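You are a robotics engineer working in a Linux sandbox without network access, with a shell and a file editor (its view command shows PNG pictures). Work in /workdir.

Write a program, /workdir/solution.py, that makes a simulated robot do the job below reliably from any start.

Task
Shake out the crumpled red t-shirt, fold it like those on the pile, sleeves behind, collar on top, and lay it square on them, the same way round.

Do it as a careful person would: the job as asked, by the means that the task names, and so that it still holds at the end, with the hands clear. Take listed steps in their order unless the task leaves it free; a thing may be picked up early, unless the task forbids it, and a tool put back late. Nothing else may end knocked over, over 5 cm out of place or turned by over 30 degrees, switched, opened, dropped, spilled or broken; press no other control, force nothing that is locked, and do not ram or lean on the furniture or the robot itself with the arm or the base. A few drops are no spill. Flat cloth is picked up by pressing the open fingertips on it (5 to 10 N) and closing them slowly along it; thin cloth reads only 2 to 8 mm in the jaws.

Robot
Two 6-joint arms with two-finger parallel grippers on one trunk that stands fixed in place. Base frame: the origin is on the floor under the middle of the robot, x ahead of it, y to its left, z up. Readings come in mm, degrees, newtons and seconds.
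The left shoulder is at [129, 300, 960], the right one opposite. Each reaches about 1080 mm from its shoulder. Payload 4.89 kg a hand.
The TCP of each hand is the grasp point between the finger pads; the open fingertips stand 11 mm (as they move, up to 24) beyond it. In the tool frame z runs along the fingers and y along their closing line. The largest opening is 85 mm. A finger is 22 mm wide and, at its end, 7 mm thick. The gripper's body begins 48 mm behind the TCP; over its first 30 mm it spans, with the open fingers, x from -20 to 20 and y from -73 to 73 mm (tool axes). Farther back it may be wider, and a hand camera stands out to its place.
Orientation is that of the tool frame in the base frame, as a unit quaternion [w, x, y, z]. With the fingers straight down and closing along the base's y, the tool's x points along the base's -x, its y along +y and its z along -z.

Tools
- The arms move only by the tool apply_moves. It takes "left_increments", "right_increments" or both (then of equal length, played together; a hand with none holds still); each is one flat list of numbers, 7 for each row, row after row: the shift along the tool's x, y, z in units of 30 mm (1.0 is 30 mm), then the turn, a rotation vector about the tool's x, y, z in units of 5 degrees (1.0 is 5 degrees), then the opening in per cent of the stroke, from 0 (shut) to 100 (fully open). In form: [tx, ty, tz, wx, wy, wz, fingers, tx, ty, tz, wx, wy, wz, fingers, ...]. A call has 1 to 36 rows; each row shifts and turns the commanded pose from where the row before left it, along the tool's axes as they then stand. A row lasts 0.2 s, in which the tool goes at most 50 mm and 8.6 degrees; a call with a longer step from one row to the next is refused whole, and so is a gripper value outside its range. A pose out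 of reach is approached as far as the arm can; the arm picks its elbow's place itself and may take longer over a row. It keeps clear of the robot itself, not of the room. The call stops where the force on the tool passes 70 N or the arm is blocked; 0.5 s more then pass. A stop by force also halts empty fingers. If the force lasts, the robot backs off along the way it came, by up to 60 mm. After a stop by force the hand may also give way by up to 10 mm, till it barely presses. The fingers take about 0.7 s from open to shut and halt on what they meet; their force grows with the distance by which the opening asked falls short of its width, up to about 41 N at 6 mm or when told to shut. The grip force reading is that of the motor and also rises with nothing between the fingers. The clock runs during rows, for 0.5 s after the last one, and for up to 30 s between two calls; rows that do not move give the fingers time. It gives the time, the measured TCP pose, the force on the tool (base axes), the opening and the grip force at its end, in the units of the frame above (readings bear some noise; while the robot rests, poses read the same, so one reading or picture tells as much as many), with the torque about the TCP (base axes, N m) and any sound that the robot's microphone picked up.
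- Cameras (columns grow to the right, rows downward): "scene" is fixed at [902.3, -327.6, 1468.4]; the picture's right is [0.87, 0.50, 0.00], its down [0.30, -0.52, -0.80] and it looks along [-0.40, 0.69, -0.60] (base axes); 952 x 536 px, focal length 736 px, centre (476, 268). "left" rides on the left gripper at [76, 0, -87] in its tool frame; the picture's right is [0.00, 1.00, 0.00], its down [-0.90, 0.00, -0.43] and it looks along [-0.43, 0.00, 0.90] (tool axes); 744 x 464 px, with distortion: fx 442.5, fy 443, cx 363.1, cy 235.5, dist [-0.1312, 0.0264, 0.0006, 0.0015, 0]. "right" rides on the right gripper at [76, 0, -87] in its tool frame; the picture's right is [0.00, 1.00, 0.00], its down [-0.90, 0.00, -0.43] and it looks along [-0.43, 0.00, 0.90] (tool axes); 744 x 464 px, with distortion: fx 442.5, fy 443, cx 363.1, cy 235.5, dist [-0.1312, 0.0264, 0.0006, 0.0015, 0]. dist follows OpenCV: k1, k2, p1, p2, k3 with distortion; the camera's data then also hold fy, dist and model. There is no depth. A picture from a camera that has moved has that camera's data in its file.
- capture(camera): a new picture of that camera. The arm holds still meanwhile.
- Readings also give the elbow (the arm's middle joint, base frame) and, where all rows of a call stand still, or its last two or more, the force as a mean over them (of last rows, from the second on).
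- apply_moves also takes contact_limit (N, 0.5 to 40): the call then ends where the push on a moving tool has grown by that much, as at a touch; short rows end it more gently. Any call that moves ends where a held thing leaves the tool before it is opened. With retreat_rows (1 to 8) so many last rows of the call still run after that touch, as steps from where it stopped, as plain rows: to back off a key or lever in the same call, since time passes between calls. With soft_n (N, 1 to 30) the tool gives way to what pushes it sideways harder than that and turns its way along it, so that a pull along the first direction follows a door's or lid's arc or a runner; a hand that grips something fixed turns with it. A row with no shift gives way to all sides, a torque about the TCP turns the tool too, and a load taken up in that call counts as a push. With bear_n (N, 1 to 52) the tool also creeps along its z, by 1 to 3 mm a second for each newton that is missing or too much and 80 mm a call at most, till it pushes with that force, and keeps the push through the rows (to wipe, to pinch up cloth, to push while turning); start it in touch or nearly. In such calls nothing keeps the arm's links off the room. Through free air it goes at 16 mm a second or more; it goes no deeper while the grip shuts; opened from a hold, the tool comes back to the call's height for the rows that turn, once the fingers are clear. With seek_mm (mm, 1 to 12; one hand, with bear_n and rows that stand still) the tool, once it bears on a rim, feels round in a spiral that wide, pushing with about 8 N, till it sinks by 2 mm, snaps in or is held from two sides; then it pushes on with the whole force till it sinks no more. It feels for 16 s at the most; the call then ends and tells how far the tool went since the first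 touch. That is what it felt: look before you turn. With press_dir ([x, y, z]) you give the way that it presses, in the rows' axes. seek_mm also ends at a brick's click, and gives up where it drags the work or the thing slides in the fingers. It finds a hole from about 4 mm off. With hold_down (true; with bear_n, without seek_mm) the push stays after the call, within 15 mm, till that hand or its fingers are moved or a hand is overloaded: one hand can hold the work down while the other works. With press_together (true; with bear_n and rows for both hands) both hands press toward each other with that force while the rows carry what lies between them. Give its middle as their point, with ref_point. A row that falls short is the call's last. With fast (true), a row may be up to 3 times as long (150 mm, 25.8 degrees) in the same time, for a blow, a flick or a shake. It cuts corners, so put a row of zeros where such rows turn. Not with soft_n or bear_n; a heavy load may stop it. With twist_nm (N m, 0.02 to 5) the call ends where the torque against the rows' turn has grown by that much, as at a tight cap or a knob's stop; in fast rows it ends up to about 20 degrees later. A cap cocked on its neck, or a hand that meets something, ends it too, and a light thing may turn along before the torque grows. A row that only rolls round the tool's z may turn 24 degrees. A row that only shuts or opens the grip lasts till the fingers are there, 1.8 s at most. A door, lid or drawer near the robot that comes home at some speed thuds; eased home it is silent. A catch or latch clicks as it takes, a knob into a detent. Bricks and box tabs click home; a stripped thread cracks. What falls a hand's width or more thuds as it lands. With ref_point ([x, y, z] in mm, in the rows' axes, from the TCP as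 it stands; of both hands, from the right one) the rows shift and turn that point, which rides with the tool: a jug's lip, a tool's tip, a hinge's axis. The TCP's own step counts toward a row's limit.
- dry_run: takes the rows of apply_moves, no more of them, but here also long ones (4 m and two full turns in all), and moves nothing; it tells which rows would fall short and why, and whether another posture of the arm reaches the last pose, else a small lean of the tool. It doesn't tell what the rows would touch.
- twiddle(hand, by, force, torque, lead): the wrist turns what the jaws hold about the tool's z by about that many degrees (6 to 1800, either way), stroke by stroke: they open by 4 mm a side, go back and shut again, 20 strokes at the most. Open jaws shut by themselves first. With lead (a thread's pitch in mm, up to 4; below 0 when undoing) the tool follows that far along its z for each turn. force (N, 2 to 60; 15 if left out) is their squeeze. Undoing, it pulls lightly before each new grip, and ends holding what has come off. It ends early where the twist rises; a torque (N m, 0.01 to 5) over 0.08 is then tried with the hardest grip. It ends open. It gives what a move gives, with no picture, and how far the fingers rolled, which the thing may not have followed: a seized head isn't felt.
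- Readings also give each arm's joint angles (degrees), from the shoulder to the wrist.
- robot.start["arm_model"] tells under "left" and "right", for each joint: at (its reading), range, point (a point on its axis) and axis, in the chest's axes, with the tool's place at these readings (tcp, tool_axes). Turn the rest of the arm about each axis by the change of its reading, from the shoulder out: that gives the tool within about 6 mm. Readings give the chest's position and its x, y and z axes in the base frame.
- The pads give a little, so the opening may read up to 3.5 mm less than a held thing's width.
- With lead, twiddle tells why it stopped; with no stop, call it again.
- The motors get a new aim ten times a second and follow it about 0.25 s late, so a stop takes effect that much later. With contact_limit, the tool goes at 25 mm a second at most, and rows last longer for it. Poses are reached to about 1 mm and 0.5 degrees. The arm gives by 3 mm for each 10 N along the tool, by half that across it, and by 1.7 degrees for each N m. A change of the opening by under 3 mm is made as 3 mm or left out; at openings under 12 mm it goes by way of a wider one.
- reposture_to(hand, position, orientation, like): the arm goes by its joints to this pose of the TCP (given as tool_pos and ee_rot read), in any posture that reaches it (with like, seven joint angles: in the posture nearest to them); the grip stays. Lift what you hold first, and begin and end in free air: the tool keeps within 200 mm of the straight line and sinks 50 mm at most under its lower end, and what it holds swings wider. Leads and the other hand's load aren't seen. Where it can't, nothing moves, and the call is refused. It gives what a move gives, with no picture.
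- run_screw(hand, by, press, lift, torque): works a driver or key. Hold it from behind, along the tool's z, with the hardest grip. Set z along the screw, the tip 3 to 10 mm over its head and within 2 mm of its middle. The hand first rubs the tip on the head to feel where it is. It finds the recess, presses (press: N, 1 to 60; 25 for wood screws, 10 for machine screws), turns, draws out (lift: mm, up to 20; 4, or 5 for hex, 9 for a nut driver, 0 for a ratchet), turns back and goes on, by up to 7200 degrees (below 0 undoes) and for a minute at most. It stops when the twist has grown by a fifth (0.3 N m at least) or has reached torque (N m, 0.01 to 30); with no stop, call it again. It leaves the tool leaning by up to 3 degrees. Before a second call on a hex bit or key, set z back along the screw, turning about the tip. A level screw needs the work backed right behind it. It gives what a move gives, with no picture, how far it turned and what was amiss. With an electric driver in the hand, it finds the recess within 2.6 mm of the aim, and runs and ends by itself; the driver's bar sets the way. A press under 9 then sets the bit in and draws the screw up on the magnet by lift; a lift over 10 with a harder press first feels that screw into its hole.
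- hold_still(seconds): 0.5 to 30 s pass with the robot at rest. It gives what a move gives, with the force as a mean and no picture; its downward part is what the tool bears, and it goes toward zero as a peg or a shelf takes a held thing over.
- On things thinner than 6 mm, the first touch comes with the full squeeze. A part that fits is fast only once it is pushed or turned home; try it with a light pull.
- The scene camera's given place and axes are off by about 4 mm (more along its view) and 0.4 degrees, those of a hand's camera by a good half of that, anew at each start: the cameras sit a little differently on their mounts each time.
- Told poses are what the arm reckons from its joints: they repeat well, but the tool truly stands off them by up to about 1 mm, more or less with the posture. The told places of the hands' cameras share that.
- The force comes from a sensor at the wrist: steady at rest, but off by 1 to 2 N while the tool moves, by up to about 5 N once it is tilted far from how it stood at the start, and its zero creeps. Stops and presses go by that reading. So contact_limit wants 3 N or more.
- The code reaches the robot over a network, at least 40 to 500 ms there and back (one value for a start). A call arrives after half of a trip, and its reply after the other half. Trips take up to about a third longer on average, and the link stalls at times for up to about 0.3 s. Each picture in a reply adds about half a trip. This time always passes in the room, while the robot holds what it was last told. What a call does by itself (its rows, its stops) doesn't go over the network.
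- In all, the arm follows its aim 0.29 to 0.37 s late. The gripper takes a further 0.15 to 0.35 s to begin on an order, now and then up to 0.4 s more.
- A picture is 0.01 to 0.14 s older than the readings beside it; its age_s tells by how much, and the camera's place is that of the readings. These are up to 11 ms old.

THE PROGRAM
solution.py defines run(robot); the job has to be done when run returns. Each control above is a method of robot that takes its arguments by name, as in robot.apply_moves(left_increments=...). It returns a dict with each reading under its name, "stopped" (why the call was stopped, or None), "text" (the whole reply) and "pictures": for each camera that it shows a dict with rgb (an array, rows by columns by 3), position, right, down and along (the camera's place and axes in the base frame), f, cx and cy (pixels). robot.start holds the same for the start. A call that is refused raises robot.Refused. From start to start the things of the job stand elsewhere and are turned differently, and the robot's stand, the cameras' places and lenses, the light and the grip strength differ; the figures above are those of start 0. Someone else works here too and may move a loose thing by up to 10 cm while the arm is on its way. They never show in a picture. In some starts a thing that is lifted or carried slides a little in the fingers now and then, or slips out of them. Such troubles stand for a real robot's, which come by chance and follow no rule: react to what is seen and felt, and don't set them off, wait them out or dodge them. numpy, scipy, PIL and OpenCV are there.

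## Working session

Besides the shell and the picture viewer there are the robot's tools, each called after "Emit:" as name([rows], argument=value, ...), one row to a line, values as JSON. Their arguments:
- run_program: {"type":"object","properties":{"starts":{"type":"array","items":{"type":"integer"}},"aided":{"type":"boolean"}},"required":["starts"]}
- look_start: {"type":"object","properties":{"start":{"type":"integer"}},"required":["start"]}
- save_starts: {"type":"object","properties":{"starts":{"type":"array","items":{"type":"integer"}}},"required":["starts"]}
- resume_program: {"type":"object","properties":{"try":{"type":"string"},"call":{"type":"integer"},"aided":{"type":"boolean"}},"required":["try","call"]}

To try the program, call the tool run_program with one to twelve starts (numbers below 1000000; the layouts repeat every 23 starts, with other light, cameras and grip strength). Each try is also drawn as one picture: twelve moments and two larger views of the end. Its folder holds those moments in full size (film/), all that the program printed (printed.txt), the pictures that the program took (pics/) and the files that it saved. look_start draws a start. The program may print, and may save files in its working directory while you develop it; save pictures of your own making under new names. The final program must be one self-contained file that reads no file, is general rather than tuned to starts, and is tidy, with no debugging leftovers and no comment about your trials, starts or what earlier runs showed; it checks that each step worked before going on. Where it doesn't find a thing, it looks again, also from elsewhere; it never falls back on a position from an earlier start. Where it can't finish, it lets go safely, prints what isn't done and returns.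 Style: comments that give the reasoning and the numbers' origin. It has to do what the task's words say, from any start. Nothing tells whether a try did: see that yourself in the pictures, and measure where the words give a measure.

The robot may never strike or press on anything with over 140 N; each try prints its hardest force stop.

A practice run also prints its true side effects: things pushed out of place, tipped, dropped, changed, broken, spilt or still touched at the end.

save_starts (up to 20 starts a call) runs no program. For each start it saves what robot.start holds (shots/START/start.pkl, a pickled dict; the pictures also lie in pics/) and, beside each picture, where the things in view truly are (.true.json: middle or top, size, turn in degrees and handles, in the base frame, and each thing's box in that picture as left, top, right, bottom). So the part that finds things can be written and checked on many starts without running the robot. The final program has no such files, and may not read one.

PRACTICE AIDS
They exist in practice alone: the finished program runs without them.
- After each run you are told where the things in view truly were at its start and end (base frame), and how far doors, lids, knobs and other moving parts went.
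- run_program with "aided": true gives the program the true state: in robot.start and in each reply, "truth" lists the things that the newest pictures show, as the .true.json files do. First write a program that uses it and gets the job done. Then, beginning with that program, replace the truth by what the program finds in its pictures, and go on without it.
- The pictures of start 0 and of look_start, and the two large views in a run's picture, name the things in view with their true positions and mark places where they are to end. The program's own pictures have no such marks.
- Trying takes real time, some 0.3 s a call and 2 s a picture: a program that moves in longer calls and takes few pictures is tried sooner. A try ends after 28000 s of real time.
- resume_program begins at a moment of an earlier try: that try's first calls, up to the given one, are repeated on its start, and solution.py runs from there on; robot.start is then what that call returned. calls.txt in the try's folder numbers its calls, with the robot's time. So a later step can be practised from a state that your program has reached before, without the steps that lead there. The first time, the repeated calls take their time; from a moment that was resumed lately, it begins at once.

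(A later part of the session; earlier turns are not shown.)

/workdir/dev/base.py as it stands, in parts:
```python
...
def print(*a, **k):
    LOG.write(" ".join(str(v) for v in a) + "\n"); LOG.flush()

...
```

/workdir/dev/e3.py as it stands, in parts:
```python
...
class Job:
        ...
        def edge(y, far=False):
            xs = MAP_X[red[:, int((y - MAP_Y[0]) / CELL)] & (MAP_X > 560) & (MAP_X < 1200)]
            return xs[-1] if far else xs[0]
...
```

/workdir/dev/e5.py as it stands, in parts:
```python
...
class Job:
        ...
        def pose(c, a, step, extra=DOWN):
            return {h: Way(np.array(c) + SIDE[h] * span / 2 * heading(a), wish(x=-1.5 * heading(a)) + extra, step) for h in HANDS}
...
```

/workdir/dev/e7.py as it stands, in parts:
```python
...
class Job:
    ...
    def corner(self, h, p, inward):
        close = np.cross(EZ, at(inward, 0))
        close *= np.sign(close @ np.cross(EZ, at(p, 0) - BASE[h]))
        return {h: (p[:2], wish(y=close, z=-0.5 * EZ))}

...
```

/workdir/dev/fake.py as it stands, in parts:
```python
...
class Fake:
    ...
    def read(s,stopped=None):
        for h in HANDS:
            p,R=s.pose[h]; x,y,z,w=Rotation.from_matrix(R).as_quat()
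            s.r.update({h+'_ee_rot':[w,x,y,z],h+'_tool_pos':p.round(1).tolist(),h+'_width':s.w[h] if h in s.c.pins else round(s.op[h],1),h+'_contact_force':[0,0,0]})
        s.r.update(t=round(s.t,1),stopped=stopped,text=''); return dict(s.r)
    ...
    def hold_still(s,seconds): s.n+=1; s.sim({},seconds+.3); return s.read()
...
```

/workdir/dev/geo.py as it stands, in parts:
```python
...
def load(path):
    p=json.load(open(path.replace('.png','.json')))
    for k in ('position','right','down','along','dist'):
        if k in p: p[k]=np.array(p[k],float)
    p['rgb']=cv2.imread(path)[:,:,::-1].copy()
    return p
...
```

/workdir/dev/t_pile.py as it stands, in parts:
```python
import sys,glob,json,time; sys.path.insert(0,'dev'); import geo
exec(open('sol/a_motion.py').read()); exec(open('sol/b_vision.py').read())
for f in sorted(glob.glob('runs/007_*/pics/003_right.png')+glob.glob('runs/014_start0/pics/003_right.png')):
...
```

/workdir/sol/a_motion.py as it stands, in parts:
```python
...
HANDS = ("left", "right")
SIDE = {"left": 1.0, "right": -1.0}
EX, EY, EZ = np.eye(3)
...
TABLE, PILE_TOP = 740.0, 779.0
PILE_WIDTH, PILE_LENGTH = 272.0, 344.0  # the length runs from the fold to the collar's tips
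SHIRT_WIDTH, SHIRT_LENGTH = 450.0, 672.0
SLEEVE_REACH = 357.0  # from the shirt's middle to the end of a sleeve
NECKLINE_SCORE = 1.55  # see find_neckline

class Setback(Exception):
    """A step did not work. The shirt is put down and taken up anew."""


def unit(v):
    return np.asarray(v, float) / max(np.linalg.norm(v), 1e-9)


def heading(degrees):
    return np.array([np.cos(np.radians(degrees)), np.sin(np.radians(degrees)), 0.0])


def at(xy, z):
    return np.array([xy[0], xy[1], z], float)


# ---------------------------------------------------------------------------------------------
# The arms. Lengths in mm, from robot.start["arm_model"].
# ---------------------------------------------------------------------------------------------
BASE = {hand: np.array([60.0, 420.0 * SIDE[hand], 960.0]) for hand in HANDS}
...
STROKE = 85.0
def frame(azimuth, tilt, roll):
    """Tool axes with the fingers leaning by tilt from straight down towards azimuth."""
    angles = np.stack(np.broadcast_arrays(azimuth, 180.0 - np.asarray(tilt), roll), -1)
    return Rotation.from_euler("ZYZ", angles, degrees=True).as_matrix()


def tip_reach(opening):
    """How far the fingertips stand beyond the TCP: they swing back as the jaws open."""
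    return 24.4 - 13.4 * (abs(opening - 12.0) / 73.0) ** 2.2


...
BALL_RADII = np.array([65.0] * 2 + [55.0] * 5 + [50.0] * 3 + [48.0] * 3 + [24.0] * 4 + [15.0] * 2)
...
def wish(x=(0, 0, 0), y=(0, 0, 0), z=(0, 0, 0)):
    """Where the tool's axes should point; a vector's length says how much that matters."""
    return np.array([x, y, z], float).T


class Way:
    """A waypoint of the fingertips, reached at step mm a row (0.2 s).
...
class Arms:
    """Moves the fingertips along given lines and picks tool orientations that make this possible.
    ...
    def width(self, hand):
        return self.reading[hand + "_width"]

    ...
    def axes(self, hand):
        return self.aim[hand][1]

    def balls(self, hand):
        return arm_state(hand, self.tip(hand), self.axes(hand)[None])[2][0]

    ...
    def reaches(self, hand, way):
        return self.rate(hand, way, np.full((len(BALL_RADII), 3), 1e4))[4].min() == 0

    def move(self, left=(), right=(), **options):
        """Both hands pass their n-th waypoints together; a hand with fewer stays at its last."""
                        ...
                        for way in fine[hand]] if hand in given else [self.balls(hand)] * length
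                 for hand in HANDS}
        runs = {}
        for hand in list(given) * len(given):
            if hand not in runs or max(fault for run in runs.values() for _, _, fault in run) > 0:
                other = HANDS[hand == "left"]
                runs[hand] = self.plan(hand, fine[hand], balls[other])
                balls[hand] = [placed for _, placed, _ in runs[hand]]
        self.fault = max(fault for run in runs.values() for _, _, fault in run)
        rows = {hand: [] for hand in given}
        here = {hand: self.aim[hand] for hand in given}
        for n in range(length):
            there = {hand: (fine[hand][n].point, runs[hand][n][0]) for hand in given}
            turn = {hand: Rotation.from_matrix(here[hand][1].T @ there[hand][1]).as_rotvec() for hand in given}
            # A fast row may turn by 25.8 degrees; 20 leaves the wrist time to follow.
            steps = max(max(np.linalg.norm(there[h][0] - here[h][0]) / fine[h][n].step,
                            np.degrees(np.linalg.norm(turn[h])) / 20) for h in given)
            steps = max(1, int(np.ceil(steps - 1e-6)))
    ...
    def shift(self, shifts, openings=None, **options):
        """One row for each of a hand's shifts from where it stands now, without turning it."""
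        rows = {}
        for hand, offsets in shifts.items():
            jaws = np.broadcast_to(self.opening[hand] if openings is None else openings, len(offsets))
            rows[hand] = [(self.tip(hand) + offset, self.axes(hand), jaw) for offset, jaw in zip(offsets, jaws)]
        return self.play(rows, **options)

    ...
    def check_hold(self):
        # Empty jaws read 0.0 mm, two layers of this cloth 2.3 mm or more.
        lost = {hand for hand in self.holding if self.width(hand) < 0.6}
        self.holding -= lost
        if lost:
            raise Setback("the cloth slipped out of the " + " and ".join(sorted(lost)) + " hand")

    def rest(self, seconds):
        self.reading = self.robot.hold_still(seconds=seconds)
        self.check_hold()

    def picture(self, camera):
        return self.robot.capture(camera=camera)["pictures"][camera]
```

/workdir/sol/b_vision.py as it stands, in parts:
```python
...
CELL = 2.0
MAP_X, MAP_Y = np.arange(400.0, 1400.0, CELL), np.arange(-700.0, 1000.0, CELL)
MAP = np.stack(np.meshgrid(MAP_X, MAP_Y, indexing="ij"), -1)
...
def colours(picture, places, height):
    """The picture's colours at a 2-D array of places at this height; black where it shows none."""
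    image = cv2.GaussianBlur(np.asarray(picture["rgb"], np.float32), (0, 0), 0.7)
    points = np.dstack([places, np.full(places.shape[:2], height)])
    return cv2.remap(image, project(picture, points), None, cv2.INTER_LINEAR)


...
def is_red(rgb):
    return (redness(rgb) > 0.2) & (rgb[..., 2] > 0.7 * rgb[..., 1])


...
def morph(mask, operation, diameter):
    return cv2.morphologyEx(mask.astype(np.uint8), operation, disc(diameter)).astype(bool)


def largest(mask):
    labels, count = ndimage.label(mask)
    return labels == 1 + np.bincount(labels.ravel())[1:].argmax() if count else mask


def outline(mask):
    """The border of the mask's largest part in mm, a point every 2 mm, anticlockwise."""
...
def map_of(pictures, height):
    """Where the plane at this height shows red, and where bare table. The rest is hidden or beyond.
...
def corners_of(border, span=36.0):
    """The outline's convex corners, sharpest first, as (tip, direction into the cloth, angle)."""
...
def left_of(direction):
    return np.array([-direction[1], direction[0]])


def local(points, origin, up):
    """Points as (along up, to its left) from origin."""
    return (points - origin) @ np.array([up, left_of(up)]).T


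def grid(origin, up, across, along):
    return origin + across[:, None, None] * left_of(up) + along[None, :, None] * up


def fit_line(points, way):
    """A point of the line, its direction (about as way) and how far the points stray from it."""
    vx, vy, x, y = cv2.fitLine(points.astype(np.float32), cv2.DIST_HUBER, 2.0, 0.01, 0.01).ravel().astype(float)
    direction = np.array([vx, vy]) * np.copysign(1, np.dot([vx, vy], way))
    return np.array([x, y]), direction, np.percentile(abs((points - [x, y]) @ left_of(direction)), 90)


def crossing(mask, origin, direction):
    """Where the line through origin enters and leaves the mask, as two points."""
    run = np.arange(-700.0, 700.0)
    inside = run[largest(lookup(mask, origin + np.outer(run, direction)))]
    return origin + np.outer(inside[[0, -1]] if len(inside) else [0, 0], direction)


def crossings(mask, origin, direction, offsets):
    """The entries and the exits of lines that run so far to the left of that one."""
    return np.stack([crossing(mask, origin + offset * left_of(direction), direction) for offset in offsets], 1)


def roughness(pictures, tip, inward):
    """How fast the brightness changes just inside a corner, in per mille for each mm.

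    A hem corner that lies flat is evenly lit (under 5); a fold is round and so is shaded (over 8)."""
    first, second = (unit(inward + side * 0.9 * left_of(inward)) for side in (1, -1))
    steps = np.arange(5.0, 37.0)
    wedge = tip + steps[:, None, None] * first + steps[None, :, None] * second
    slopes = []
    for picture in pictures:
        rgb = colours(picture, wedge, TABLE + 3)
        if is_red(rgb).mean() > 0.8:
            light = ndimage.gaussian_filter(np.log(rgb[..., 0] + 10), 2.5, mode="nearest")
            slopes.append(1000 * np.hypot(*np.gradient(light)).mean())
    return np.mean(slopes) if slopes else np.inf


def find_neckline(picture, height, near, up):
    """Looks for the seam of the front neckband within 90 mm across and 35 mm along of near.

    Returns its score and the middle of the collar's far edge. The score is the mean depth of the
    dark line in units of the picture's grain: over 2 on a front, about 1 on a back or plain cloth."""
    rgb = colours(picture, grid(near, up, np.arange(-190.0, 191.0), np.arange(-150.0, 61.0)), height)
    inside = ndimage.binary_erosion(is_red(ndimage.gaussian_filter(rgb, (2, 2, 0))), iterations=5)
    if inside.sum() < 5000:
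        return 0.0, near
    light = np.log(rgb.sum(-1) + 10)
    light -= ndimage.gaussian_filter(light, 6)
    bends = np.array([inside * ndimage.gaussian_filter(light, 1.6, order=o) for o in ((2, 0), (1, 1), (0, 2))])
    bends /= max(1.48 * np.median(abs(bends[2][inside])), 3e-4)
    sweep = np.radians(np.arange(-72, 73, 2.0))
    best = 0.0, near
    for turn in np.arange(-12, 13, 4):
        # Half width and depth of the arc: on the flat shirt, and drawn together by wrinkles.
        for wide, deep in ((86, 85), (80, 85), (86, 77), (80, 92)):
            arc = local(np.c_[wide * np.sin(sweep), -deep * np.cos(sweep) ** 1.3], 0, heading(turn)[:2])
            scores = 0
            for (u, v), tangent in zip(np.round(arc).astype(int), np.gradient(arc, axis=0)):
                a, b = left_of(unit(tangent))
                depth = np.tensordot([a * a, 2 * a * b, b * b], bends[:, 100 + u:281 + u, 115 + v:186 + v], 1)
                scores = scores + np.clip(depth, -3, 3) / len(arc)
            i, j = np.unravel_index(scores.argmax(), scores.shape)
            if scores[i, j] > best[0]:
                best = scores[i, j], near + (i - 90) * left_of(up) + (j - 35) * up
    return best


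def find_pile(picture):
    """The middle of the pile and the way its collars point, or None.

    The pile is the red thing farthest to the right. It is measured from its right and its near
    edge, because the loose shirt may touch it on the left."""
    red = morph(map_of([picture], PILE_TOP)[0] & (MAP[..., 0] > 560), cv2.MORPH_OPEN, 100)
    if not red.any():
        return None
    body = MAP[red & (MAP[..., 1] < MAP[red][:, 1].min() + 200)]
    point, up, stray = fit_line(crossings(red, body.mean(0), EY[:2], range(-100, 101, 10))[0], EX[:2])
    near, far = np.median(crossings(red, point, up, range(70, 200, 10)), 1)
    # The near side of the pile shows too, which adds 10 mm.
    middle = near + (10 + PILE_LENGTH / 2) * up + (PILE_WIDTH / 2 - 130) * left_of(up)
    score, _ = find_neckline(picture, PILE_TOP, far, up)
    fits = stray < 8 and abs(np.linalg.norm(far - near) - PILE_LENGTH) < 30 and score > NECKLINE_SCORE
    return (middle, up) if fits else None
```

```bash
cd /workdir; python3 - <<'EOF'
s=open('sol/a_motion.py').read()
s='''"""Shakes out a crumpled t-shirt, folds it like those on the pile and lays it on them.

1. The left hand pinches the hem corner that sticks out of the heap and lifts the shirt by it.
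2. Stretched between both hands and laid down again, the shirt shows its other hem corner.
3. Held by both corners it is shaken out and spread on the table, front up, collar away.
4. Lifted by the middles of its side seams it hangs in half, and is laid down with the collar on top.
5. Lifted along one side line, that side and its sleeve drop behind. It is lowered on to the pile
   other sleeve first, and the middle panel is laid over both sides.

All lengths are in mm and all places in the base frame.
"""
'''+s
s=s.replace('''class Setback(Exception):
    """A step did not work. The shirt is put down and taken up anew."""
''','''class Setback(Exception):
    """A step did not work, and the shirt has to be taken up anew."""


class Missed(Setback):
    """A step did not get hold of the shirt and has left it lying, so it can be tried again."""
''')
s=s.replace("        self.fault = max(fault for run in runs.values() for _, _, fault in run)\n","")
s=s.replace('''
    def rest(self, seconds):
        self.reading = self.robot.hold_still(seconds=seconds)
        self.check_hold()
''','')
s=s.replace("# The arms. Lengths in mm, from robot.start","# The arms. Their sizes are those of robot.start")
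open('sol/a_motion.py','w').write(s)

s=open('sol/b_vision.py').read()
a,b=s.index('def roughness'),s.index('def find_neckline')
s=s[:a]+'''def fit_corner(picture, tip, inward):
    """Fits a cloth corner of 84 to 100 degrees that lies on the table to the picture near tip.

    Returns the misfit (the edges' mean distance, about 0.5 mm for a hem corner), the tip and the
    direction into the cloth."""
    steps = np.arange(-66.0, 67.0, 1.5)
    places = grid(tip, inward, steps, steps)
    rgb = colours(picture, places, TABLE + 3)
    seen = rgb.sum(-1) > 0
    if seen[20:-20, 20:-20].mean() < 0.7:
        return np.inf, tip, inward
    places, red, radius = places[seen], is_red(rgb)[seen], 42.0

    def misfit(pose):
        along, across = local(places, pose[:2], heading(pose[2])[:2]).T
        half = np.radians(np.clip(pose[3], 84, 100) / 2)
        wedge = np.clip((along * np.sin(half) - abs(across) * np.cos(half)) / 1.5 + 0.5, 0, 1)
        wrong = abs(wedge - red) @ np.clip(radius - np.hypot(along, across), 0, 1)
        return wrong * 1.5 ** 2 / (2 * radius) + max(0.0, np.linalg.norm(pose[:2] - tip) - 20)

    start = np.r_[tip, azimuth_of(inward), 94]
    fit = optimize.minimize(misfit, start, method="Nelder-Mead",
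                            options=dict(initial_simplex=start + 5 * np.eye(5, 4), xatol=0.4, fatol=0.02))
    return fit.fun, fit.x[:2], heading(fit.x[2])[:2]


def roughness(picture, tip, inward):
    """How fast the brightness changes just inside a corner, in thousandths for each mm.

    A corner that lies flat is evenly lit (about 4); one made by a fold is round and shaded (7 and up)."""
    first, second = (unit(inward + side * 0.9 * left_of(inward)) for side in (1, -1))
    steps = np.arange(5.0, 37.0)
    rgb = colours(picture, tip + steps[:, None, None] * first + steps[None, :, None] * second, TABLE + 3)
    light = ndimage.gaussian_filter(np.log(rgb[..., 0] + 10), 2.5, mode="nearest")
    return 1000 * np.hypot(*np.gradient(light)).mean()


def rate_corner(pictures, border, tip, inward):
    """How unlike a hem corner this corner of the outline looks, with its fitted tip and direction."""
    fits = [(picture, *fit_corner(picture, tip, inward)) for picture in pictures]
    fits = [(4 * misfit + roughness(picture, *pose), *pose) for picture, misfit, *pose in fits if misfit < np.inf]
    if not fits:
        return np.inf, tip, inward
    costs, tips, inwards = (np.array(column) for column in zip(*fits))
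    tip, inward = tips.mean(0), unit(inwards.sum(0))
    # Hem and side seam run on straight for longer than the 170 mm of a sleeve's end.
    nearest = spatial.cKDTree(border)
    edges = [[tip + k * heading(azimuth_of(inward) + side * half)[:2] for k in range(20, 300, 10)]
             for side in (1, -1) for half in (42, 46, 50)]
    straight = (nearest.query(np.array(edges))[0] < 10).mean(1).reshape(2, 3).max(1).mean()
    return costs.mean() - 8 * straight, tip, inward


'''+s[b:]
a=s.index('    body = MAP[red &')
s=s[:a]+'''    red &= MAP[..., 1] < MAP[red][:, 1].min() + PILE_WIDTH
    point, up, stray = fit_line(crossings(red, MAP[red].mean(0), EY[:2], range(-100, 101, 10))[0], EX[:2])
    near, far = np.median(crossings(red, point, up, np.arange(-50, 51, 10) + PILE_WIDTH / 2), 1)
    # The outline takes in the pile's near side (14 mm) and cuts off the collar's tips (12 mm).
    middle = (near + far) / 2 + 13 * up
    fits = stray < 8 and abs(np.linalg.norm(far - near) - PILE_LENGTH) < 30
    return (middle, up) if fits and find_neckline(picture, PILE_TOP, far, up)[0] > NECKLINE_SCORE else None
'''
s=s.replace('''def local(points''','''def azimuth_of(direction):
    return np.degrees(np.arctan2(direction[1], direction[0]))


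def local(points''')
open('sol/b_vision.py','w').write(s)
EOF
cat > sol/c_job.py <<'EOF'


# ---------------------------------------------------------------------------------------------
# The job. Each step checks what it starts from and returns the step that follows.
# ---------------------------------------------------------------------------------------------

DOWN = wish(z=-0.3 * EZ)
ACROSS = wish(y=1.5 * EY, z=-0.3 * EZ)  # both hands alike, so that the hem hangs untwisted
# Laying cloth down, the fingers trail, so that the gripper's body keeps off what lies already.
TRAILING = wish(z=2 * unit(-1.3 * EY - EZ))
HALF_LENGTH = 356.0  # from the collar's far edge to the fold: the pile's length and 12 for the bend
SIDE_LINE = 146.0  # from the shirt's middle to a side fold: half the pile's width and 10 for the bend
SEAM_INSET = 24.0  # a finger is 22 mm wide and has to stand wholly on the cloth
TIME_LIMIT = 560.0  # seconds; the job takes about 190 when nothing has to be done twice


class Job:
    def __init__(self, robot):
        self.arms = Arms(robot)
        self.front = self.back = self.wall = None  # the table's edges
        self.pile = None  # its middle and the way its collars point
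        self.lane = None  # the y along which the shirt is shaken out and spread
        self.packet = None  # where the collar of the halved shirt was laid
        self.lays = 0  # how often the shirt was laid out from the corner now in the left hand
        self.doubted = np.zeros(2)  # the last corner that did not show from close by
        self.undone = "the shirt is not folded"

    # ----- Looking

    def look(self, **places):
        """Pictures from the hands, held open and fingers down with their tips at these places."""
        self.arms.opening.update({hand: STROKE for hand in places})
        self.arms.move(**{hand: [Way(place, 3 * frame(0.0, 0.0, 0.0))] for hand, place in places.items()})
        return [self.arms.picture(hand) for hand in places]

    def survey(self):
        """Finds the table and the pile. From 550 mm up, the two hands see the whole table."""
        for left, right in (((650, 300, 1290), (630, -200, 1290)), ((600, 380, 1380), (660, -300, 1260)),
                            ((620, 330, 1350), (660, -90, 1330))):
            pictures = self.look(left=left, right=right)
            red, bare = map_of(pictures, TABLE)
            top = largest(morph(red | bare, cv2.MORPH_OPEN, 60))
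            rows, columns = np.flatnonzero(top.sum(1) > 150), np.flatnonzero(top.sum(0) > 100)
            if self.front is None and len(rows) and len(columns):
                self.front, self.back, self.wall = MAP_X[rows[0]], MAP_X[rows[-1]], MAP_Y[columns[-1]]
            # Later on the shirt may cover the pile; then it stands where it was last seen.
            self.pile = find_pile(pictures[1]) or self.pile
            if self.pile and self.front:
                # As near the right arm as leaves room for a sleeve beside the pile.
                self.lane = max(self.pile[0][1] + 400, 130)
                self.arms.clearance = self.clearance
                return pictures
        raise Setback("the pile of folded shirts was not found")

    def clearance(self, balls):
        """How far each arm pose keeps off the walls, the table and the pile; the fingers may touch."""
        x, y, z = np.moveaxis(balls, -1, 0)
        off_pile = abs(local(balls[..., :2], *self.pile)) - [PILE_LENGTH / 2 + 14, PILE_WIDTH / 2 + 7]
        below = np.where(off_pile.max(-1) < BALL_RADII, PILE_TOP, np.where(x > self.front - BALL_RADII, TABLE, 0.0))
        gaps = np.minimum(self.wall - y, self.back - x) - 25
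        gaps[:, :-2] = np.minimum(gaps, z - below - 5)[:, :-2]
        return (gaps - BALL_RADII).min(1)

    def beside_pile(self, pictures, height=TABLE + 3):
        """The map of the loose shirt, as far as it lies left of the pile; None if there is none."""
        beside = local(MAP, *self.pile)[..., 1] > PILE_WIDTH / 2 + 22
        cloth = largest(map_of(pictures, height)[0] & beside & (MAP[..., 0] > self.front - 20))
        return cloth if cloth.sum() * CELL ** 2 > 120 ** 2 else None

    # ----- Handling

    def pinch(self, spots, opening, press, thickness, floor=TABLE):
        """Pinches up flat cloth. spots gives each hand's place and its wishes for the tool's axes.

        The fingertips touch down, go press mm deeper (3.3 N each) and shut along the table. A grip
        thinner than thickness holds only the tip of a crease, or too few layers, and is taken again
        wider and harder."""
        arms, hands = self.arms, list(spots)
        for attempt in range(3):
            arms.opening.update({hand: opening for hand in spots})
            arms.move(**{hand: [Way(at(place, floor + 80), wishes),
                                Way(at(place, floor + 16), 2 * wishes, 40, level=True)][min(attempt, 1):]
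                         for hand, (place, wishes) in spots.items()})
            for hand in spots:
                if not any(arms.shift({hand: np.outer(np.arange(1, 8), -3 * EZ)}, contact_limit=4) for _ in range(4)):
                    raise Setback("the fingers found nothing to press on")
            jaws = opening * np.array([1, 0.7, 0.35, 0])
            swing = tip_reach(opening) - tip_reach(jaws)
            arms.shift({hand: np.outer(swing * arms.axes(hand)[2, 2] - press, EZ) for hand in spots}, jaws)
            spots = {hand: spot for hand, spot in spots.items() if arms.width(hand) < thickness - attempt}
            if not spots:
                arms.holding |= set(hands)
                return
            arms.shift({hand: np.outer([0.1, 0.2, 1.5, 10], EZ) for hand in spots},
                       opening * np.array([0.4, 0.8, 1, 1]))
            opening, press = opening + 8, press + 1
        self.let_go(hands)
        raise Missed("the fingers closed on no cloth")

    def pinch_corner(self, hand, tip, inward, inset, opening, press):
        """Pinches a corner across its middle line, after a last look from close above it."""
        def spot():
            closing = at(left_of(inward), 0)
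            # Of the two ways round, the one with the camera towards the robot is easier on the wrist.
            closing *= np.copysign(1, closing @ np.cross(EZ, at(tip, 0) - BASE[hand]))
            return tip + inset * inward, wish(y=closing, z=-0.5 * EZ)

        place, wishes = spot()
        self.arms.opening[hand] = opening
        self.arms.move(**{hand: [Way(at(place, TABLE + 90), 2 * wishes, level=True)]})
        misfit, close_tip, close_inward = fit_corner(self.arms.picture(hand), tip, inward)
        if misfit < 2 and close_inward @ inward > 0.9:
            tip, inward = close_tip, close_inward
        elif np.linalg.norm(tip - self.doubted) > 20:
            # If a new look from afar finds it here again, it was only hidden from this side.
            self.doubted = tip
            raise Missed("the corner is no longer where it was seen")
        self.pinch({hand: spot()}, opening, press, 3.3)

    def let_go(self, hands, opening=40.0):
        """Opens and draws the fingers out backwards. A leaning hand rises as its lower finger sinks."""
        arms, shifts = self.arms, {}
        arms.holding -= set(hands)
        for hand in hands:
            back, lift = -arms.axes(hand)[:, 2], EZ * abs(arms.axes(hand)[2, 1]) * opening / 2
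            shifts[hand] = [lift / 2, lift, lift + 0.1 * EZ, lift + 25 * back + 3 * EZ, lift + 60 * back + 20 * EZ]
        arms.shift(shifts, [opening / 2] + [opening] * 4)

    def shake(self, hands, stroke, times=2):
        """The cloth is flung out and back in one row each way, with a row of rest at the turns."""
        self.arms.shift({hand: [stroke, stroke, 0 * stroke, 0 * stroke] * times for hand in hands})

    def span(self):
        return np.linalg.norm(self.arms.tip("left") - self.arms.tip("right"))

    def carry(self, path, span, facing=0):
        """Carries cloth stretched between the hands.

        Each waypoint is (the point between the hands, step, azimuth of the line from the right hand
        to the left, wishes). With facing +1 or -1 the tools' x stays along or against that line, as
        the creases in the fingers run."""
        self.arms.move(**{hand: [Way(np.array(middle) + SIDE[hand] * span / 2 * heading(azimuth),
                                     wishes + wish(x=1.5 * facing * heading(azimuth)), step)
                                 for middle, step, azimuth, wishes in path] for hand in HANDS})

    # ----- The steps

    def take_first_corner(self, near=None):
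        pictures = self.survey()
        cloth = self.beside_pile(pictures)
        if cloth is None:
            return self.fetch
        border = outline(cloth)
        # What hangs over the table's edge makes corners too.
        rated = [rate_corner(pictures, border, tip, inward) for tip, inward, angle in corners_of(border)
                 if angle < 135 and tip[0] > self.front + 25
                 and self.arms.reaches("left", Way(at(tip + 26 * inward, TABLE), level=True))]
        if near is not None:
            rated = [(cost + np.linalg.norm(tip - near) / 20, tip, inward) for cost, tip, inward in rated]
        if not rated:
            return lambda: self.fetch(MAP.reshape(-1, 2)[ndimage.distance_transform_edt(cloth).argmax()])
        _, tip, inward = min(rated, key=lambda corner: corner[0])
        self.pinch_corner("left", tip, inward, 26, 42, 1.3)
        self.lays = 0
        return self.lay_out

    def lay_out(self):
        """Hung from a hem corner, the shirt reaches 780 mm down, with the far shoulder lowest.

        Stretched from that corner to the shoulder, the other hem corner hangs down alone, and it
        stays behind, flat, when the hands sink forward to the table."""
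        arms, y = self.arms, self.pile[0][1]
        self.lays += 1
        if "right" in arms.holding:
            self.let_go(["right"])
        top = np.array([760, y + 440, 1600])
        ahead = unit(at(top - BASE["right"], 0))
        level = wish(z=3 * ahead, x=-2 * EZ)
        lifted = at(arms.tip("left") - 20 * EX, max(arms.tip("left")[2], TABLE + 150))
        arms.opening["right"] = STROKE
        arms.move(left=[Way(lifted, step=70), Way(top, step=100)],
                  right=[Way(arms.tip("right")), Way(top - 600 * EZ - 330 * ahead, level)])
        self.shake(["left"], -90 * EZ, 1)
        for depth in (660, 560, 440):
            grip = top - depth * EZ
            arms.opening["right"] = STROKE
            arms.move(right=[Way(grip - 150 * ahead, level), Way(grip + 25 * ahead, level, 60)])
            arms.shift({"right": [0.1 * EZ, 0.2 * EZ]}, [30, 0])
            if arms.width("right") > 1.5:
                break
        else:
            raise Setback("the right hand did not get the hanging shirt")
        arms.holding.add("right")
        span = self.span() - 15
        y += 630 - span / 2
        self.carry([((700, y, 1380), 80, 90, ACROSS)], span)
        self.shake(HANDS, -70 * EZ, 1)
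        self.carry([((610, y, 1260), 70, 90, ACROSS), ((620, y, 1170), 45, 90, ACROSS),
                    ((1020, y, 810), 45, 90, ACROSS)], span)
        self.let_go(["right"], 50)
        return self.take_second_corner

    def take_second_corner(self):
        """The other hem corner is the one from which a straight edge runs to the left hand."""
        held, y = self.arms.tip("left")[:2], self.pile[0][1]
        for place in ((620, y + 260, 1230), (560, y + 340, 1150)):
            picture, = self.look(right=place)
            cloth = self.beside_pile([picture])
            if cloth is None:
                continue
            border = outline(cloth)
            nearest = spatial.cKDTree(border)
            for tip, inward, angle in corners_of(border):
                # The hem, less what the left hand has gathered and lifted, shows 360 to 400 mm long.
                hem = held - tip
                stray = nearest.query(tip + np.outer(np.arange(30, 200, 10), unit(hem)))[0].mean()
                if angle < 128 and 335 < np.linalg.norm(hem) < 430 and stray < 22 and tip[0] > self.front + 15:
                    _, tip, inward = fit_corner(picture, tip, inward)
                    self.pinch_corner("right", tip, inward, 34, 54, 2.8)
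                    return self.shake_out
        raise Setback("the second hem corner does not show")

    def shake_out(self):
        """Shakes the shirt by its hem and spreads it with the collar at the far side."""
        arms, y = self.arms, self.lane
        arms.move(**{hand: [Way(arms.tip(hand) + 120 * EZ, step=70), Way((760, y + SIDE[hand] * 180, 1470), ACROSS, 90)]
                     for hand in HANDS})
        # Between two corner grips the hem comes taut at about 400 mm.
        if not arms.shift({hand: np.outer(np.arange(1, 21) / 20, SIDE[hand] * 55 * EY) for hand in HANDS},
                          contact_limit=4):
            raise Setback("the hands do not hold the ends of the hem")
        span = self.span() - 12
        self.carry([((760, y, 1470), 40, 90, ACROSS)], span)
        self.shake(HANDS, -90 * EX)
        # The arms cannot reach over to where the collar has to lie. So the hands draw back and swing
        # the shirt forward, and drop as the collar flies out.
        high = TABLE + SHIRT_LENGTH + 25
        far = next((x for x in range(1000, 900, -5) if arms.reaches("right", Way((x + 8, y - span / 2, high)))), 900)
        self.carry([((far, y, high), 50, 90, ACROSS)], span)
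        swing = [(-220 * k / 7, 0, 0) for k in range(1, 8)] + [(-220, 0, 0), (-110, 0, 0), (0, 0, 0)]
        drop = [(0, 0, -20), (0, 0, -80), (-20, 0, -150), (-70, 0, -220)]
        arms.shift({hand: np.array(swing + drop, float) for hand in HANDS})
        # Dragging the hem out over the table's edge pulls the rest flat.
        self.carry([((self.front, y, 900), 60, 90, ACROSS), ((self.front - 133, y, 775), 45, 90, ACROSS)], span)
        self.let_go(HANDS)
        return self.fold_in_half

    def fold_in_half(self):
        arms, y = self.arms, self.lane
        pictures = self.look(left=(690, y + 60, 1290), right=(620, y - 290, 1220))
        cloth = self.beside_pile(pictures[:1])
        if cloth is None:
            raise Setback("the shirt is not on the table")
        # The side seams show between the table's edge and the sleeves, which end 320 mm from the collar.
        end = crossing(cloth, np.array([self.front, y]), EX[:2])[1, 0]
        if end < self.front + HALF_LENGTH + 25:
            raise Setback("too little of the shirt lies on the table")
        edges = crossings(cloth, np.array([0, y]), EY[:2], -np.linspace(self.front + 12, end - 320, 20))
        seams = [fit_line(points, EX[:2]) for points in edges]
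        (right, right_up, right_stray), (left, left_up, left_stray) = seams
        if not SHIRT_WIDTH - 45 < left[1] - right[1] < SHIRT_WIDTH + 35 or max(left_stray, right_stray) > 12:
            raise Setback("the shirt does not lie flat")
        up = unit(left_up + right_up)
        near = crossing(cloth, (left + right) / 2, up)[1]
        score, neck = find_neckline(pictures[0], TABLE + 3, near, up)
        if score < NECKLINE_SCORE:
            picture, = self.look(left=(800, near[1], 1020))
            score, neck = find_neckline(picture, TABLE + 3, near, up)
        if score < NECKLINE_SCORE:
            return lambda: self.turn_over(left, right)
        # The shirt lies a little sheared. The fold has to run like its shoulders more than square to its seams.
        offsets = np.arange(95, 166, 10)
        shoulders = crossings(cloth, neck, up, offsets)[1] - crossings(cloth, neck, up, -offsets)[1]
        tilt = np.median([azimuth_of(line) for line in shoulders]) - 90 - azimuth_of(up)
        up = heading(azimuth_of(up) + 0.75 * np.clip(tilt, -10, 10))[:2]
        line, spots = left_of(up), {}
        for hand, (point, along, _) in zip(("right", "left"), seams):
            on_seam = point - along * ((point - neck) @ up + HALF_LENGTH) / (along @ up)
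            spots[hand] = on_seam - SIDE[hand] * SEAM_INSET * line, wish(x=-1.5 * at(line, 0), z=-EZ)
        if min(place[0] for place, _ in spots.values()) < self.front + 28:
            raise Setback("the shirt's middle lies too near the table's edge")
        opening = 48
        self.pinch(spots, opening, 2.3, 3.3)
        hang = HALF_LENGTH + 10 - opening / 2  # to the collar's tips, less the crease in the fingers
        high = TABLE + hang + 110
        middle = (spots["left"][0] + spots["right"][0]) / 2
        self.carry([(at(middle, 870), 50, 90, DOWN)], self.span(), -1)
        # Stretched by 6 %, the fold hangs straight and its corners are not pulled out of shape.
        span = 1.06 * (SHIRT_WIDTH - 2 * SEAM_INSET)
        self.carry([((760, y, high), 70, 90, DOWN)], span, -1)
        self.shake(HANDS, -70 * EX)
        # A quarter turn brings the collar half to the pile's side. Laid away from the pile it ends on top,
        # with its far side line where both arms reach it. The left arm reaches no farther right than -85.
        x, y = 765, max(self.pile[0][1] + PILE_WIDTH / 2 + 22, -85)
        end = y + hang + 25
        self.carry([((x, y + 60, high), 60, 30, DOWN), ((x, y, high), 50, 0, DOWN)], span, -1)
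        self.carry([((x, y, TABLE + hang + 15), 30, 0, DOWN), ((x, end - 150, TABLE + 165), 45, 0, DOWN),
                    ((x, end - 45, TABLE + 55), 45, 0, TRAILING), ((x, end, TABLE + 18), 25, 0, TRAILING)], span, -1)
        self.let_go(HANDS, 30)
        self.packet = np.array([x, end - hang + 20])
        return self.fold_onto_pile

    def measure_packet(self):
        """The collar's far edge, the middle of the fold, and the direction from the fold to the collar."""
        x, y = self.packet
        for place in ((690, y + 200, 1280), (700, y + 120, 1180)):
            pictures = self.look(left=place, right=(630, min(self.pile[0][1] + 30, y - 230), 1270))
            self.pile = find_pile(pictures[1]) or self.pile
            cloth = self.beside_pile(pictures[:1], TABLE + 8)
            if cloth is None:
                continue
            fold, near = crossings(cloth, np.array([x, y]), -EY[:2], np.arange(-130, 161, 10))
            point, line, stray = fit_line(fold, EX[:2])
            up = -left_of(line)
            score, neck = find_neckline(pictures[0], TABLE + 8, np.array([x, np.median(near[8:19, 1])]), up)
            if score > NECKLINE_SCORE and stray < 12 and abs((neck - point) @ up - HALF_LENGTH + 7) < 30:
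                # The near side hangs over the table's edge, so the middle is reckoned from the far seam.
                seam = np.median(crossings(cloth, point, line, -np.arange(25, 70, 5))[1], 0)
                return neck, point + ((seam - point) @ line - SHIRT_WIDTH / 2 - 4) * line, up
        raise Setback("the shirt does not lie in half with its collar on top")

    def fold_onto_pile(self):
        neck, fold, up = self.measure_packet()
        # The hem ends 50 mm short of the collar's edge; the right hand's grip has to take it in.
        places = {"right": neck + SIDE_LINE * left_of(up) - 78 * up, "left": fold + SIDE_LINE * left_of(up) + 35 * up}
        opening = 52
        self.pinch({hand: (place, wish(x=-1.5 * at(up, 0), z=-EZ)) for hand, place in places.items()}, opening, 3.3, 4.6)
        span, crease = 1.02 * self.span(), opening / 2
        middle, collar = self.pile
        before, after = azimuth_of(places["left"] - places["right"]) % 360, azimuth_of(collar) + 180

        def over_pile(inset, height):
            """So far in from the pile's left edge. The grips' middle lies 21 mm nearer than the packet's."""
            return at(middle - 21 * collar + (PILE_WIDTH / 2 + 5 - inset) * left_of(collar), PILE_TOP + 2 + height)

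        # What hangs is the middle panel and, below it, the other side with its sleeve. That side is
        # laid out towards the pile's right edge; there the hands turn back and lay the panel over it.
        panel = 2 * SIDE_LINE - 10
        hang = SIDE_LINE + SLEEVE_REACH - crease
        turn = panel - crease + 30  # the sleeve's bulk and the bend at the edge take 30 mm
        touch = panel + turn - hang - 40
        between = (places["left"] + places["right"]) / 2
        self.carry([(at(between, 880), 40, before, DOWN)], span, 1)
        self.carry([(at(between, PILE_TOP + hang + 50), 60, before, DOWN),
                    (over_pile(touch, hang + 70), 60, after, DOWN)], span, 1)
        self.shake(HANDS, 50 * EY)
        self.carry([(over_pile(touch, hang + height), 40, after, DOWN) for height in (50, 45, 40)]
                   + [(over_pile(panel - 10, turn + 10), 45, after, DOWN)], span, 1)
        self.carry([(over_pile(crease + 38, 62), 45, after, TRAILING),
                    (over_pile(crease - 7, 26), 25, after, TRAILING)], span, 1)
        self.let_go(HANDS, 30)
        return self.inspect

    def inspect(self):
        """Measures the folded shirt against the pile. Only a plainly bad fold is worth undoing."""
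        middle, up = self.pile
        height = PILE_TOP + 18
        for x, z in ((650, 1230), (720, 1120)):
            pictures = self.look(left=(690, middle[1] + 400, 1200), right=(x, middle[1], z))
            score, neck = find_neckline(pictures[1], height, middle + PILE_LENGTH / 2 * up, up)
            if x == 650:
                red = map_of(pictures[1:], height)[0] & (MAP[..., 0] > self.front - 20)
                stack = local(MAP[largest(morph(red, cv2.MORPH_OPEN, 14))], middle, up)
            if score > NECKLINE_SCORE:
                break
        overhang = (abs(stack) - [PILE_LENGTH / 2 + 7, PILE_WIDTH / 2 + 7]).max(initial=0)
        off = max(overhang, abs(local(neck, middle, up) - [PILE_LENGTH / 2, 0]).max())
        if score < NECKLINE_SCORE:
            self.undone = "the collar does not show on top of the pile"
        else:
            self.undone = None if off <= 25 else f"the folded shirt lies {off:.0f} mm off the pile"
        if (score < NECKLINE_SCORE or off > 40) and self.arms.reading["t"] < TIME_LIMIT - 260:
            print(self.undone)
            return self.fetch
        return None

    # ----- Ways back

    def turn_over(self, left, right):
        """The back is up. Taken up by the other hem corner first, the shirt will come down front up."""
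        print("the shirt lies with its back up")
        spots = {hand: (np.array([self.front + 60, seam[1] - SIDE[hand] * SEAM_INSET]), wish(x=-1.5 * EY, z=-EZ))
                 for hand, seam in zip(HANDS, (left, right))}
        self.pinch(spots, 48, 2.3, 3.3)
        # This draws the hem, which hangs 220 mm over the edge, up on to the table.
        y = (left[1] + right[1]) / 2
        self.carry([((self.front + 90, y, 800), 30, 90, DOWN), ((self.front + 400, y, 810), 40, 90, DOWN)],
                   self.span(), -1)
        self.let_go(HANDS)
        return lambda: self.take_first_corner(np.array([self.front + 130, right[1]]))

    def fetch(self, place=None):
        """Picks the shirt up anyhow, from this place or else from the pile."""
        self.undone = "the shirt is not folded"
        place, floor = (self.pile[0], PILE_TOP + 30) if place is None else (place, TABLE + 30)
        hand = "left" if place[1] > self.lane else "right"
        self.pinch({hand: (place, DOWN)}, 60, 2.0, 3.3, floor)
        return self.put_down

    def put_down(self):
        """Lays what still hangs from a hand on the free part of the table, and clears the hands."""
        arms = self.arms
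        keeper = next((hand for hand in HANDS if hand in arms.holding), None)
        free = [hand for hand in HANDS if hand != keeper]
        self.let_go(free)
        arms.move(**{hand: [Way((570, 130 + SIDE[hand] * 430, 1200))] for hand in free})
        if keeper:
            tip, side = arms.tip(keeper), SIDE[keeper]
            arms.move(**{keeper: [Way(at(tip, max(tip[2], 1000)), step=70), Way((740, self.lane, 1450), step=90),
                                  Way((740, self.lane - 60 * side, 1300), step=45),
                                  Way((860, self.lane + 130 + 270 * side, 810), step=45)]})
            self.let_go([keeper])
        return self.take_first_corner

    def way_back(self, step, setback, misses):
        if isinstance(setback, Missed) and misses < 3:
            return step
        on_hem = step in (self.lay_out, self.take_second_corner, self.shake_out)
        return self.lay_out if on_hem and "left" in self.arms.holding and self.lays < 2 else self.put_down

    def work(self):
        step, misses, setbacks = self.take_first_corner, 0, 0
        while step and setbacks < 12 and (self.arms.reading["t"] < TIME_LIMIT or step == self.inspect):
            try:
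                step, misses = step(), 0
            except (Setback, self.arms.robot.Refused) as setback:
                print(setback)
                misses, setbacks = misses + 1, setbacks + 1
                step = self.way_back(step, setback, misses)
        if step:
            self.put_down()


def run(robot):
    job = Job(robot)
    try:
        job.work()
    except (Setback, robot.Refused) as setback:
        print(setback)
        job.let_go(HANDS)
    print(f"Not done: {job.undone}." if job.undone else "The shirt lies folded on the pile.")
EOF
cat > dev/t_heap.py <<'EOF'
import sys,glob,json,time; sys.path.insert(0,'dev'); import geo
exec(open('sol/a_motion.py').read()); exec(open('sol/b_vision.py').read())
for r in sorted(glob.glob('runs/014_*')+glob.glob('runs/007_*')+glob.glob('runs/015_*')+glob.glob('runs/011_*')):
    i=int(r.split('start')[1])
    P=[geo.load(f'{r}/pics/{c}.png') for c in ('002_left','003_right')]
    sh=[t for c in ('left','right','scene') for t in json.load(open(f'shots/{i}/pics/000_{c}.true.json'))['things'] if t['name']=='red t-shirt'][0]
    c=np.array(sh['centre'][:2]); A=np.array(sh['own_corners'][0][:2])
    pile=find_pile(P[1]); t=time.time()
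    m=largest(map_of(P,743)[0]&(np.linalg.norm(MAP-c,axis=-1)<260)); b=outline(m)
    cs=sorted([rate_corner(P,b,tip,inw) for tip,inw,ang in corners_of(b) if ang<135],key=lambda c:c[0])
    a=[c for c in cs if np.linalg.norm(c[1]-A)<22][0]
    print(r[5:],'pile',pile and (pile[0].round().tolist(),float(round(azimuth_of(pile[1]),1))),f'{time.time()-t:.1f}s',' | '.join(f"{'A' if c is a else ''} {c[0]:.1f}" for c in cs[:4]),'  truth in corner frame',local(A,a[1],a[2]).round())
EOF
python3 dev/t_heap.py
```

```text
007_start1 pile ([842.0, -232.0], -0.1) 0.3s A 4.3 |  9.3 |  12.1 |  25.1   truth in corner frame [ 8. -7.]
007_start12 pile ([837.0, -233.0], 0.0) 0.3s A 8.6 |  11.1 |  11.3 |  19.7   truth in corner frame [10. -5.]
007_start20 pile ([836.0, -332.0], -0.6) 0.3s A 4.5 |  9.6 |  11.7 |  24.4   truth in corner frame [11. -9.]
007_start3 pile ([843.0, -231.0], 0.1) 0.3s A 5.7 |  11.2 |  11.9 |  22.2   truth in corner frame [ 9. -5.]
007_start5 pile ([890.0, -282.0], -0.5) 0.3s A 4.2 |  8.9 |  12.9 |  31.0   truth in corner frame [ 9. -6.]
007_start7 pile ([846.0, -130.0], 0.0) 0.3s A 5.0 |  12.3 |  13.3 |  65.5   truth in corner frame [11. -2.]
007_start8 pile ([845.0, -332.0], -0.8) 0.2s A 4.8 |  8.5 |  12.3 |  27.3   truth in corner frame [12. -3.]
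007_start9 pile ([843.0, -237.0], 0.1) 0.2s A 5.6 |  10.6 |  12.4 |  20.2   truth in corner frame [ 9. -6.]
011_start0 pile ([843.0, -229.0], 0.6) 0.2s A 4.0 |  10.3 |  12.2 |  15.4   truth in corner frame [ 8. -2.]
011_start1 pile ([843.0, -233.0], 0.1) 0.3s A 4.0 |  9.1 |  12.5 |  26.3   truth in corner frame [ 8. -7.]
011_start20 pile ([836.0, -332.0], 0.0) 0.3s A 4.1 |  10.1 |  11.2 |  27.1   truth in corner frame [  9. -10.]
011_start3 pile ([844.0, -231.0], 0.0) 0.3s A 5.3 |  11.4 |  11.8 |  19.2   truth in corner frame [ 9. -5.]
011_start7 pile ([847.0, -130.0], 0.0) 0.3s A 4.3 |  10.5 |  12.9 |  13.1   truth in corner frame [11. -2.]
011_start8 pile ([847.0, -332.0], -0.8) 0.3s A 4.2 |  8.3 |  12.5 |  25.3   truth in corner frame [13. -3.]
014_start0 pile ([843.0, -229.0], 0.6) 0.2s A 4.1 |  10.1 |  12.6 |  15.3   truth in corner frame [ 8. -2.]
014_start1 pile ([843.0, -232.0], -0.1) 0.2s A 3.9 |  9.5 |  12.1 |  27.4   truth in corner frame [ 8. -7.]
014_start20 pile ([836.0, -332.0], -0.0) 0.3s A 3.8 |  10.1 |  11.2 |  26.5   truth in corner frame [  9. -10.]
014_start3 pile ([844.0, -231.0], -0.0) 0.2s A 4.9 |  10.9 |  11.8 |  19.4   truth in corner frame [ 9. -5.]
014_start7 pile ([847.0, -131.0], -0.2) 0.2s A 4.4 |  9.8 |  12.9 |  13.6   truth in corner frame [11. -2.]
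014_start8 pile ([847.0, -332.0], -0.8) 0.2s A 4.1 |  8.4 |  12.6 |  25.1   truth in corner frame [13. -3.]
015_start0 pile ([843.0, -229.0], 0.5) 0.2s A 4.1 |  10.4 |  12.7 |  15.5   truth in corner frame [ 8. -2.]
015_start1 pile ([843.0, -232.0], -0.1) 0.3s A 3.9 |  8.9 |  11.7 |  27.1   truth in corner frame [ 8. -7.]
015_start3 pile ([844.0, -231.0], 0.1) 0.3s A 5.0 |  11.1 |  11.7 |  18.6   truth in corner frame [ 9. -5.]
```

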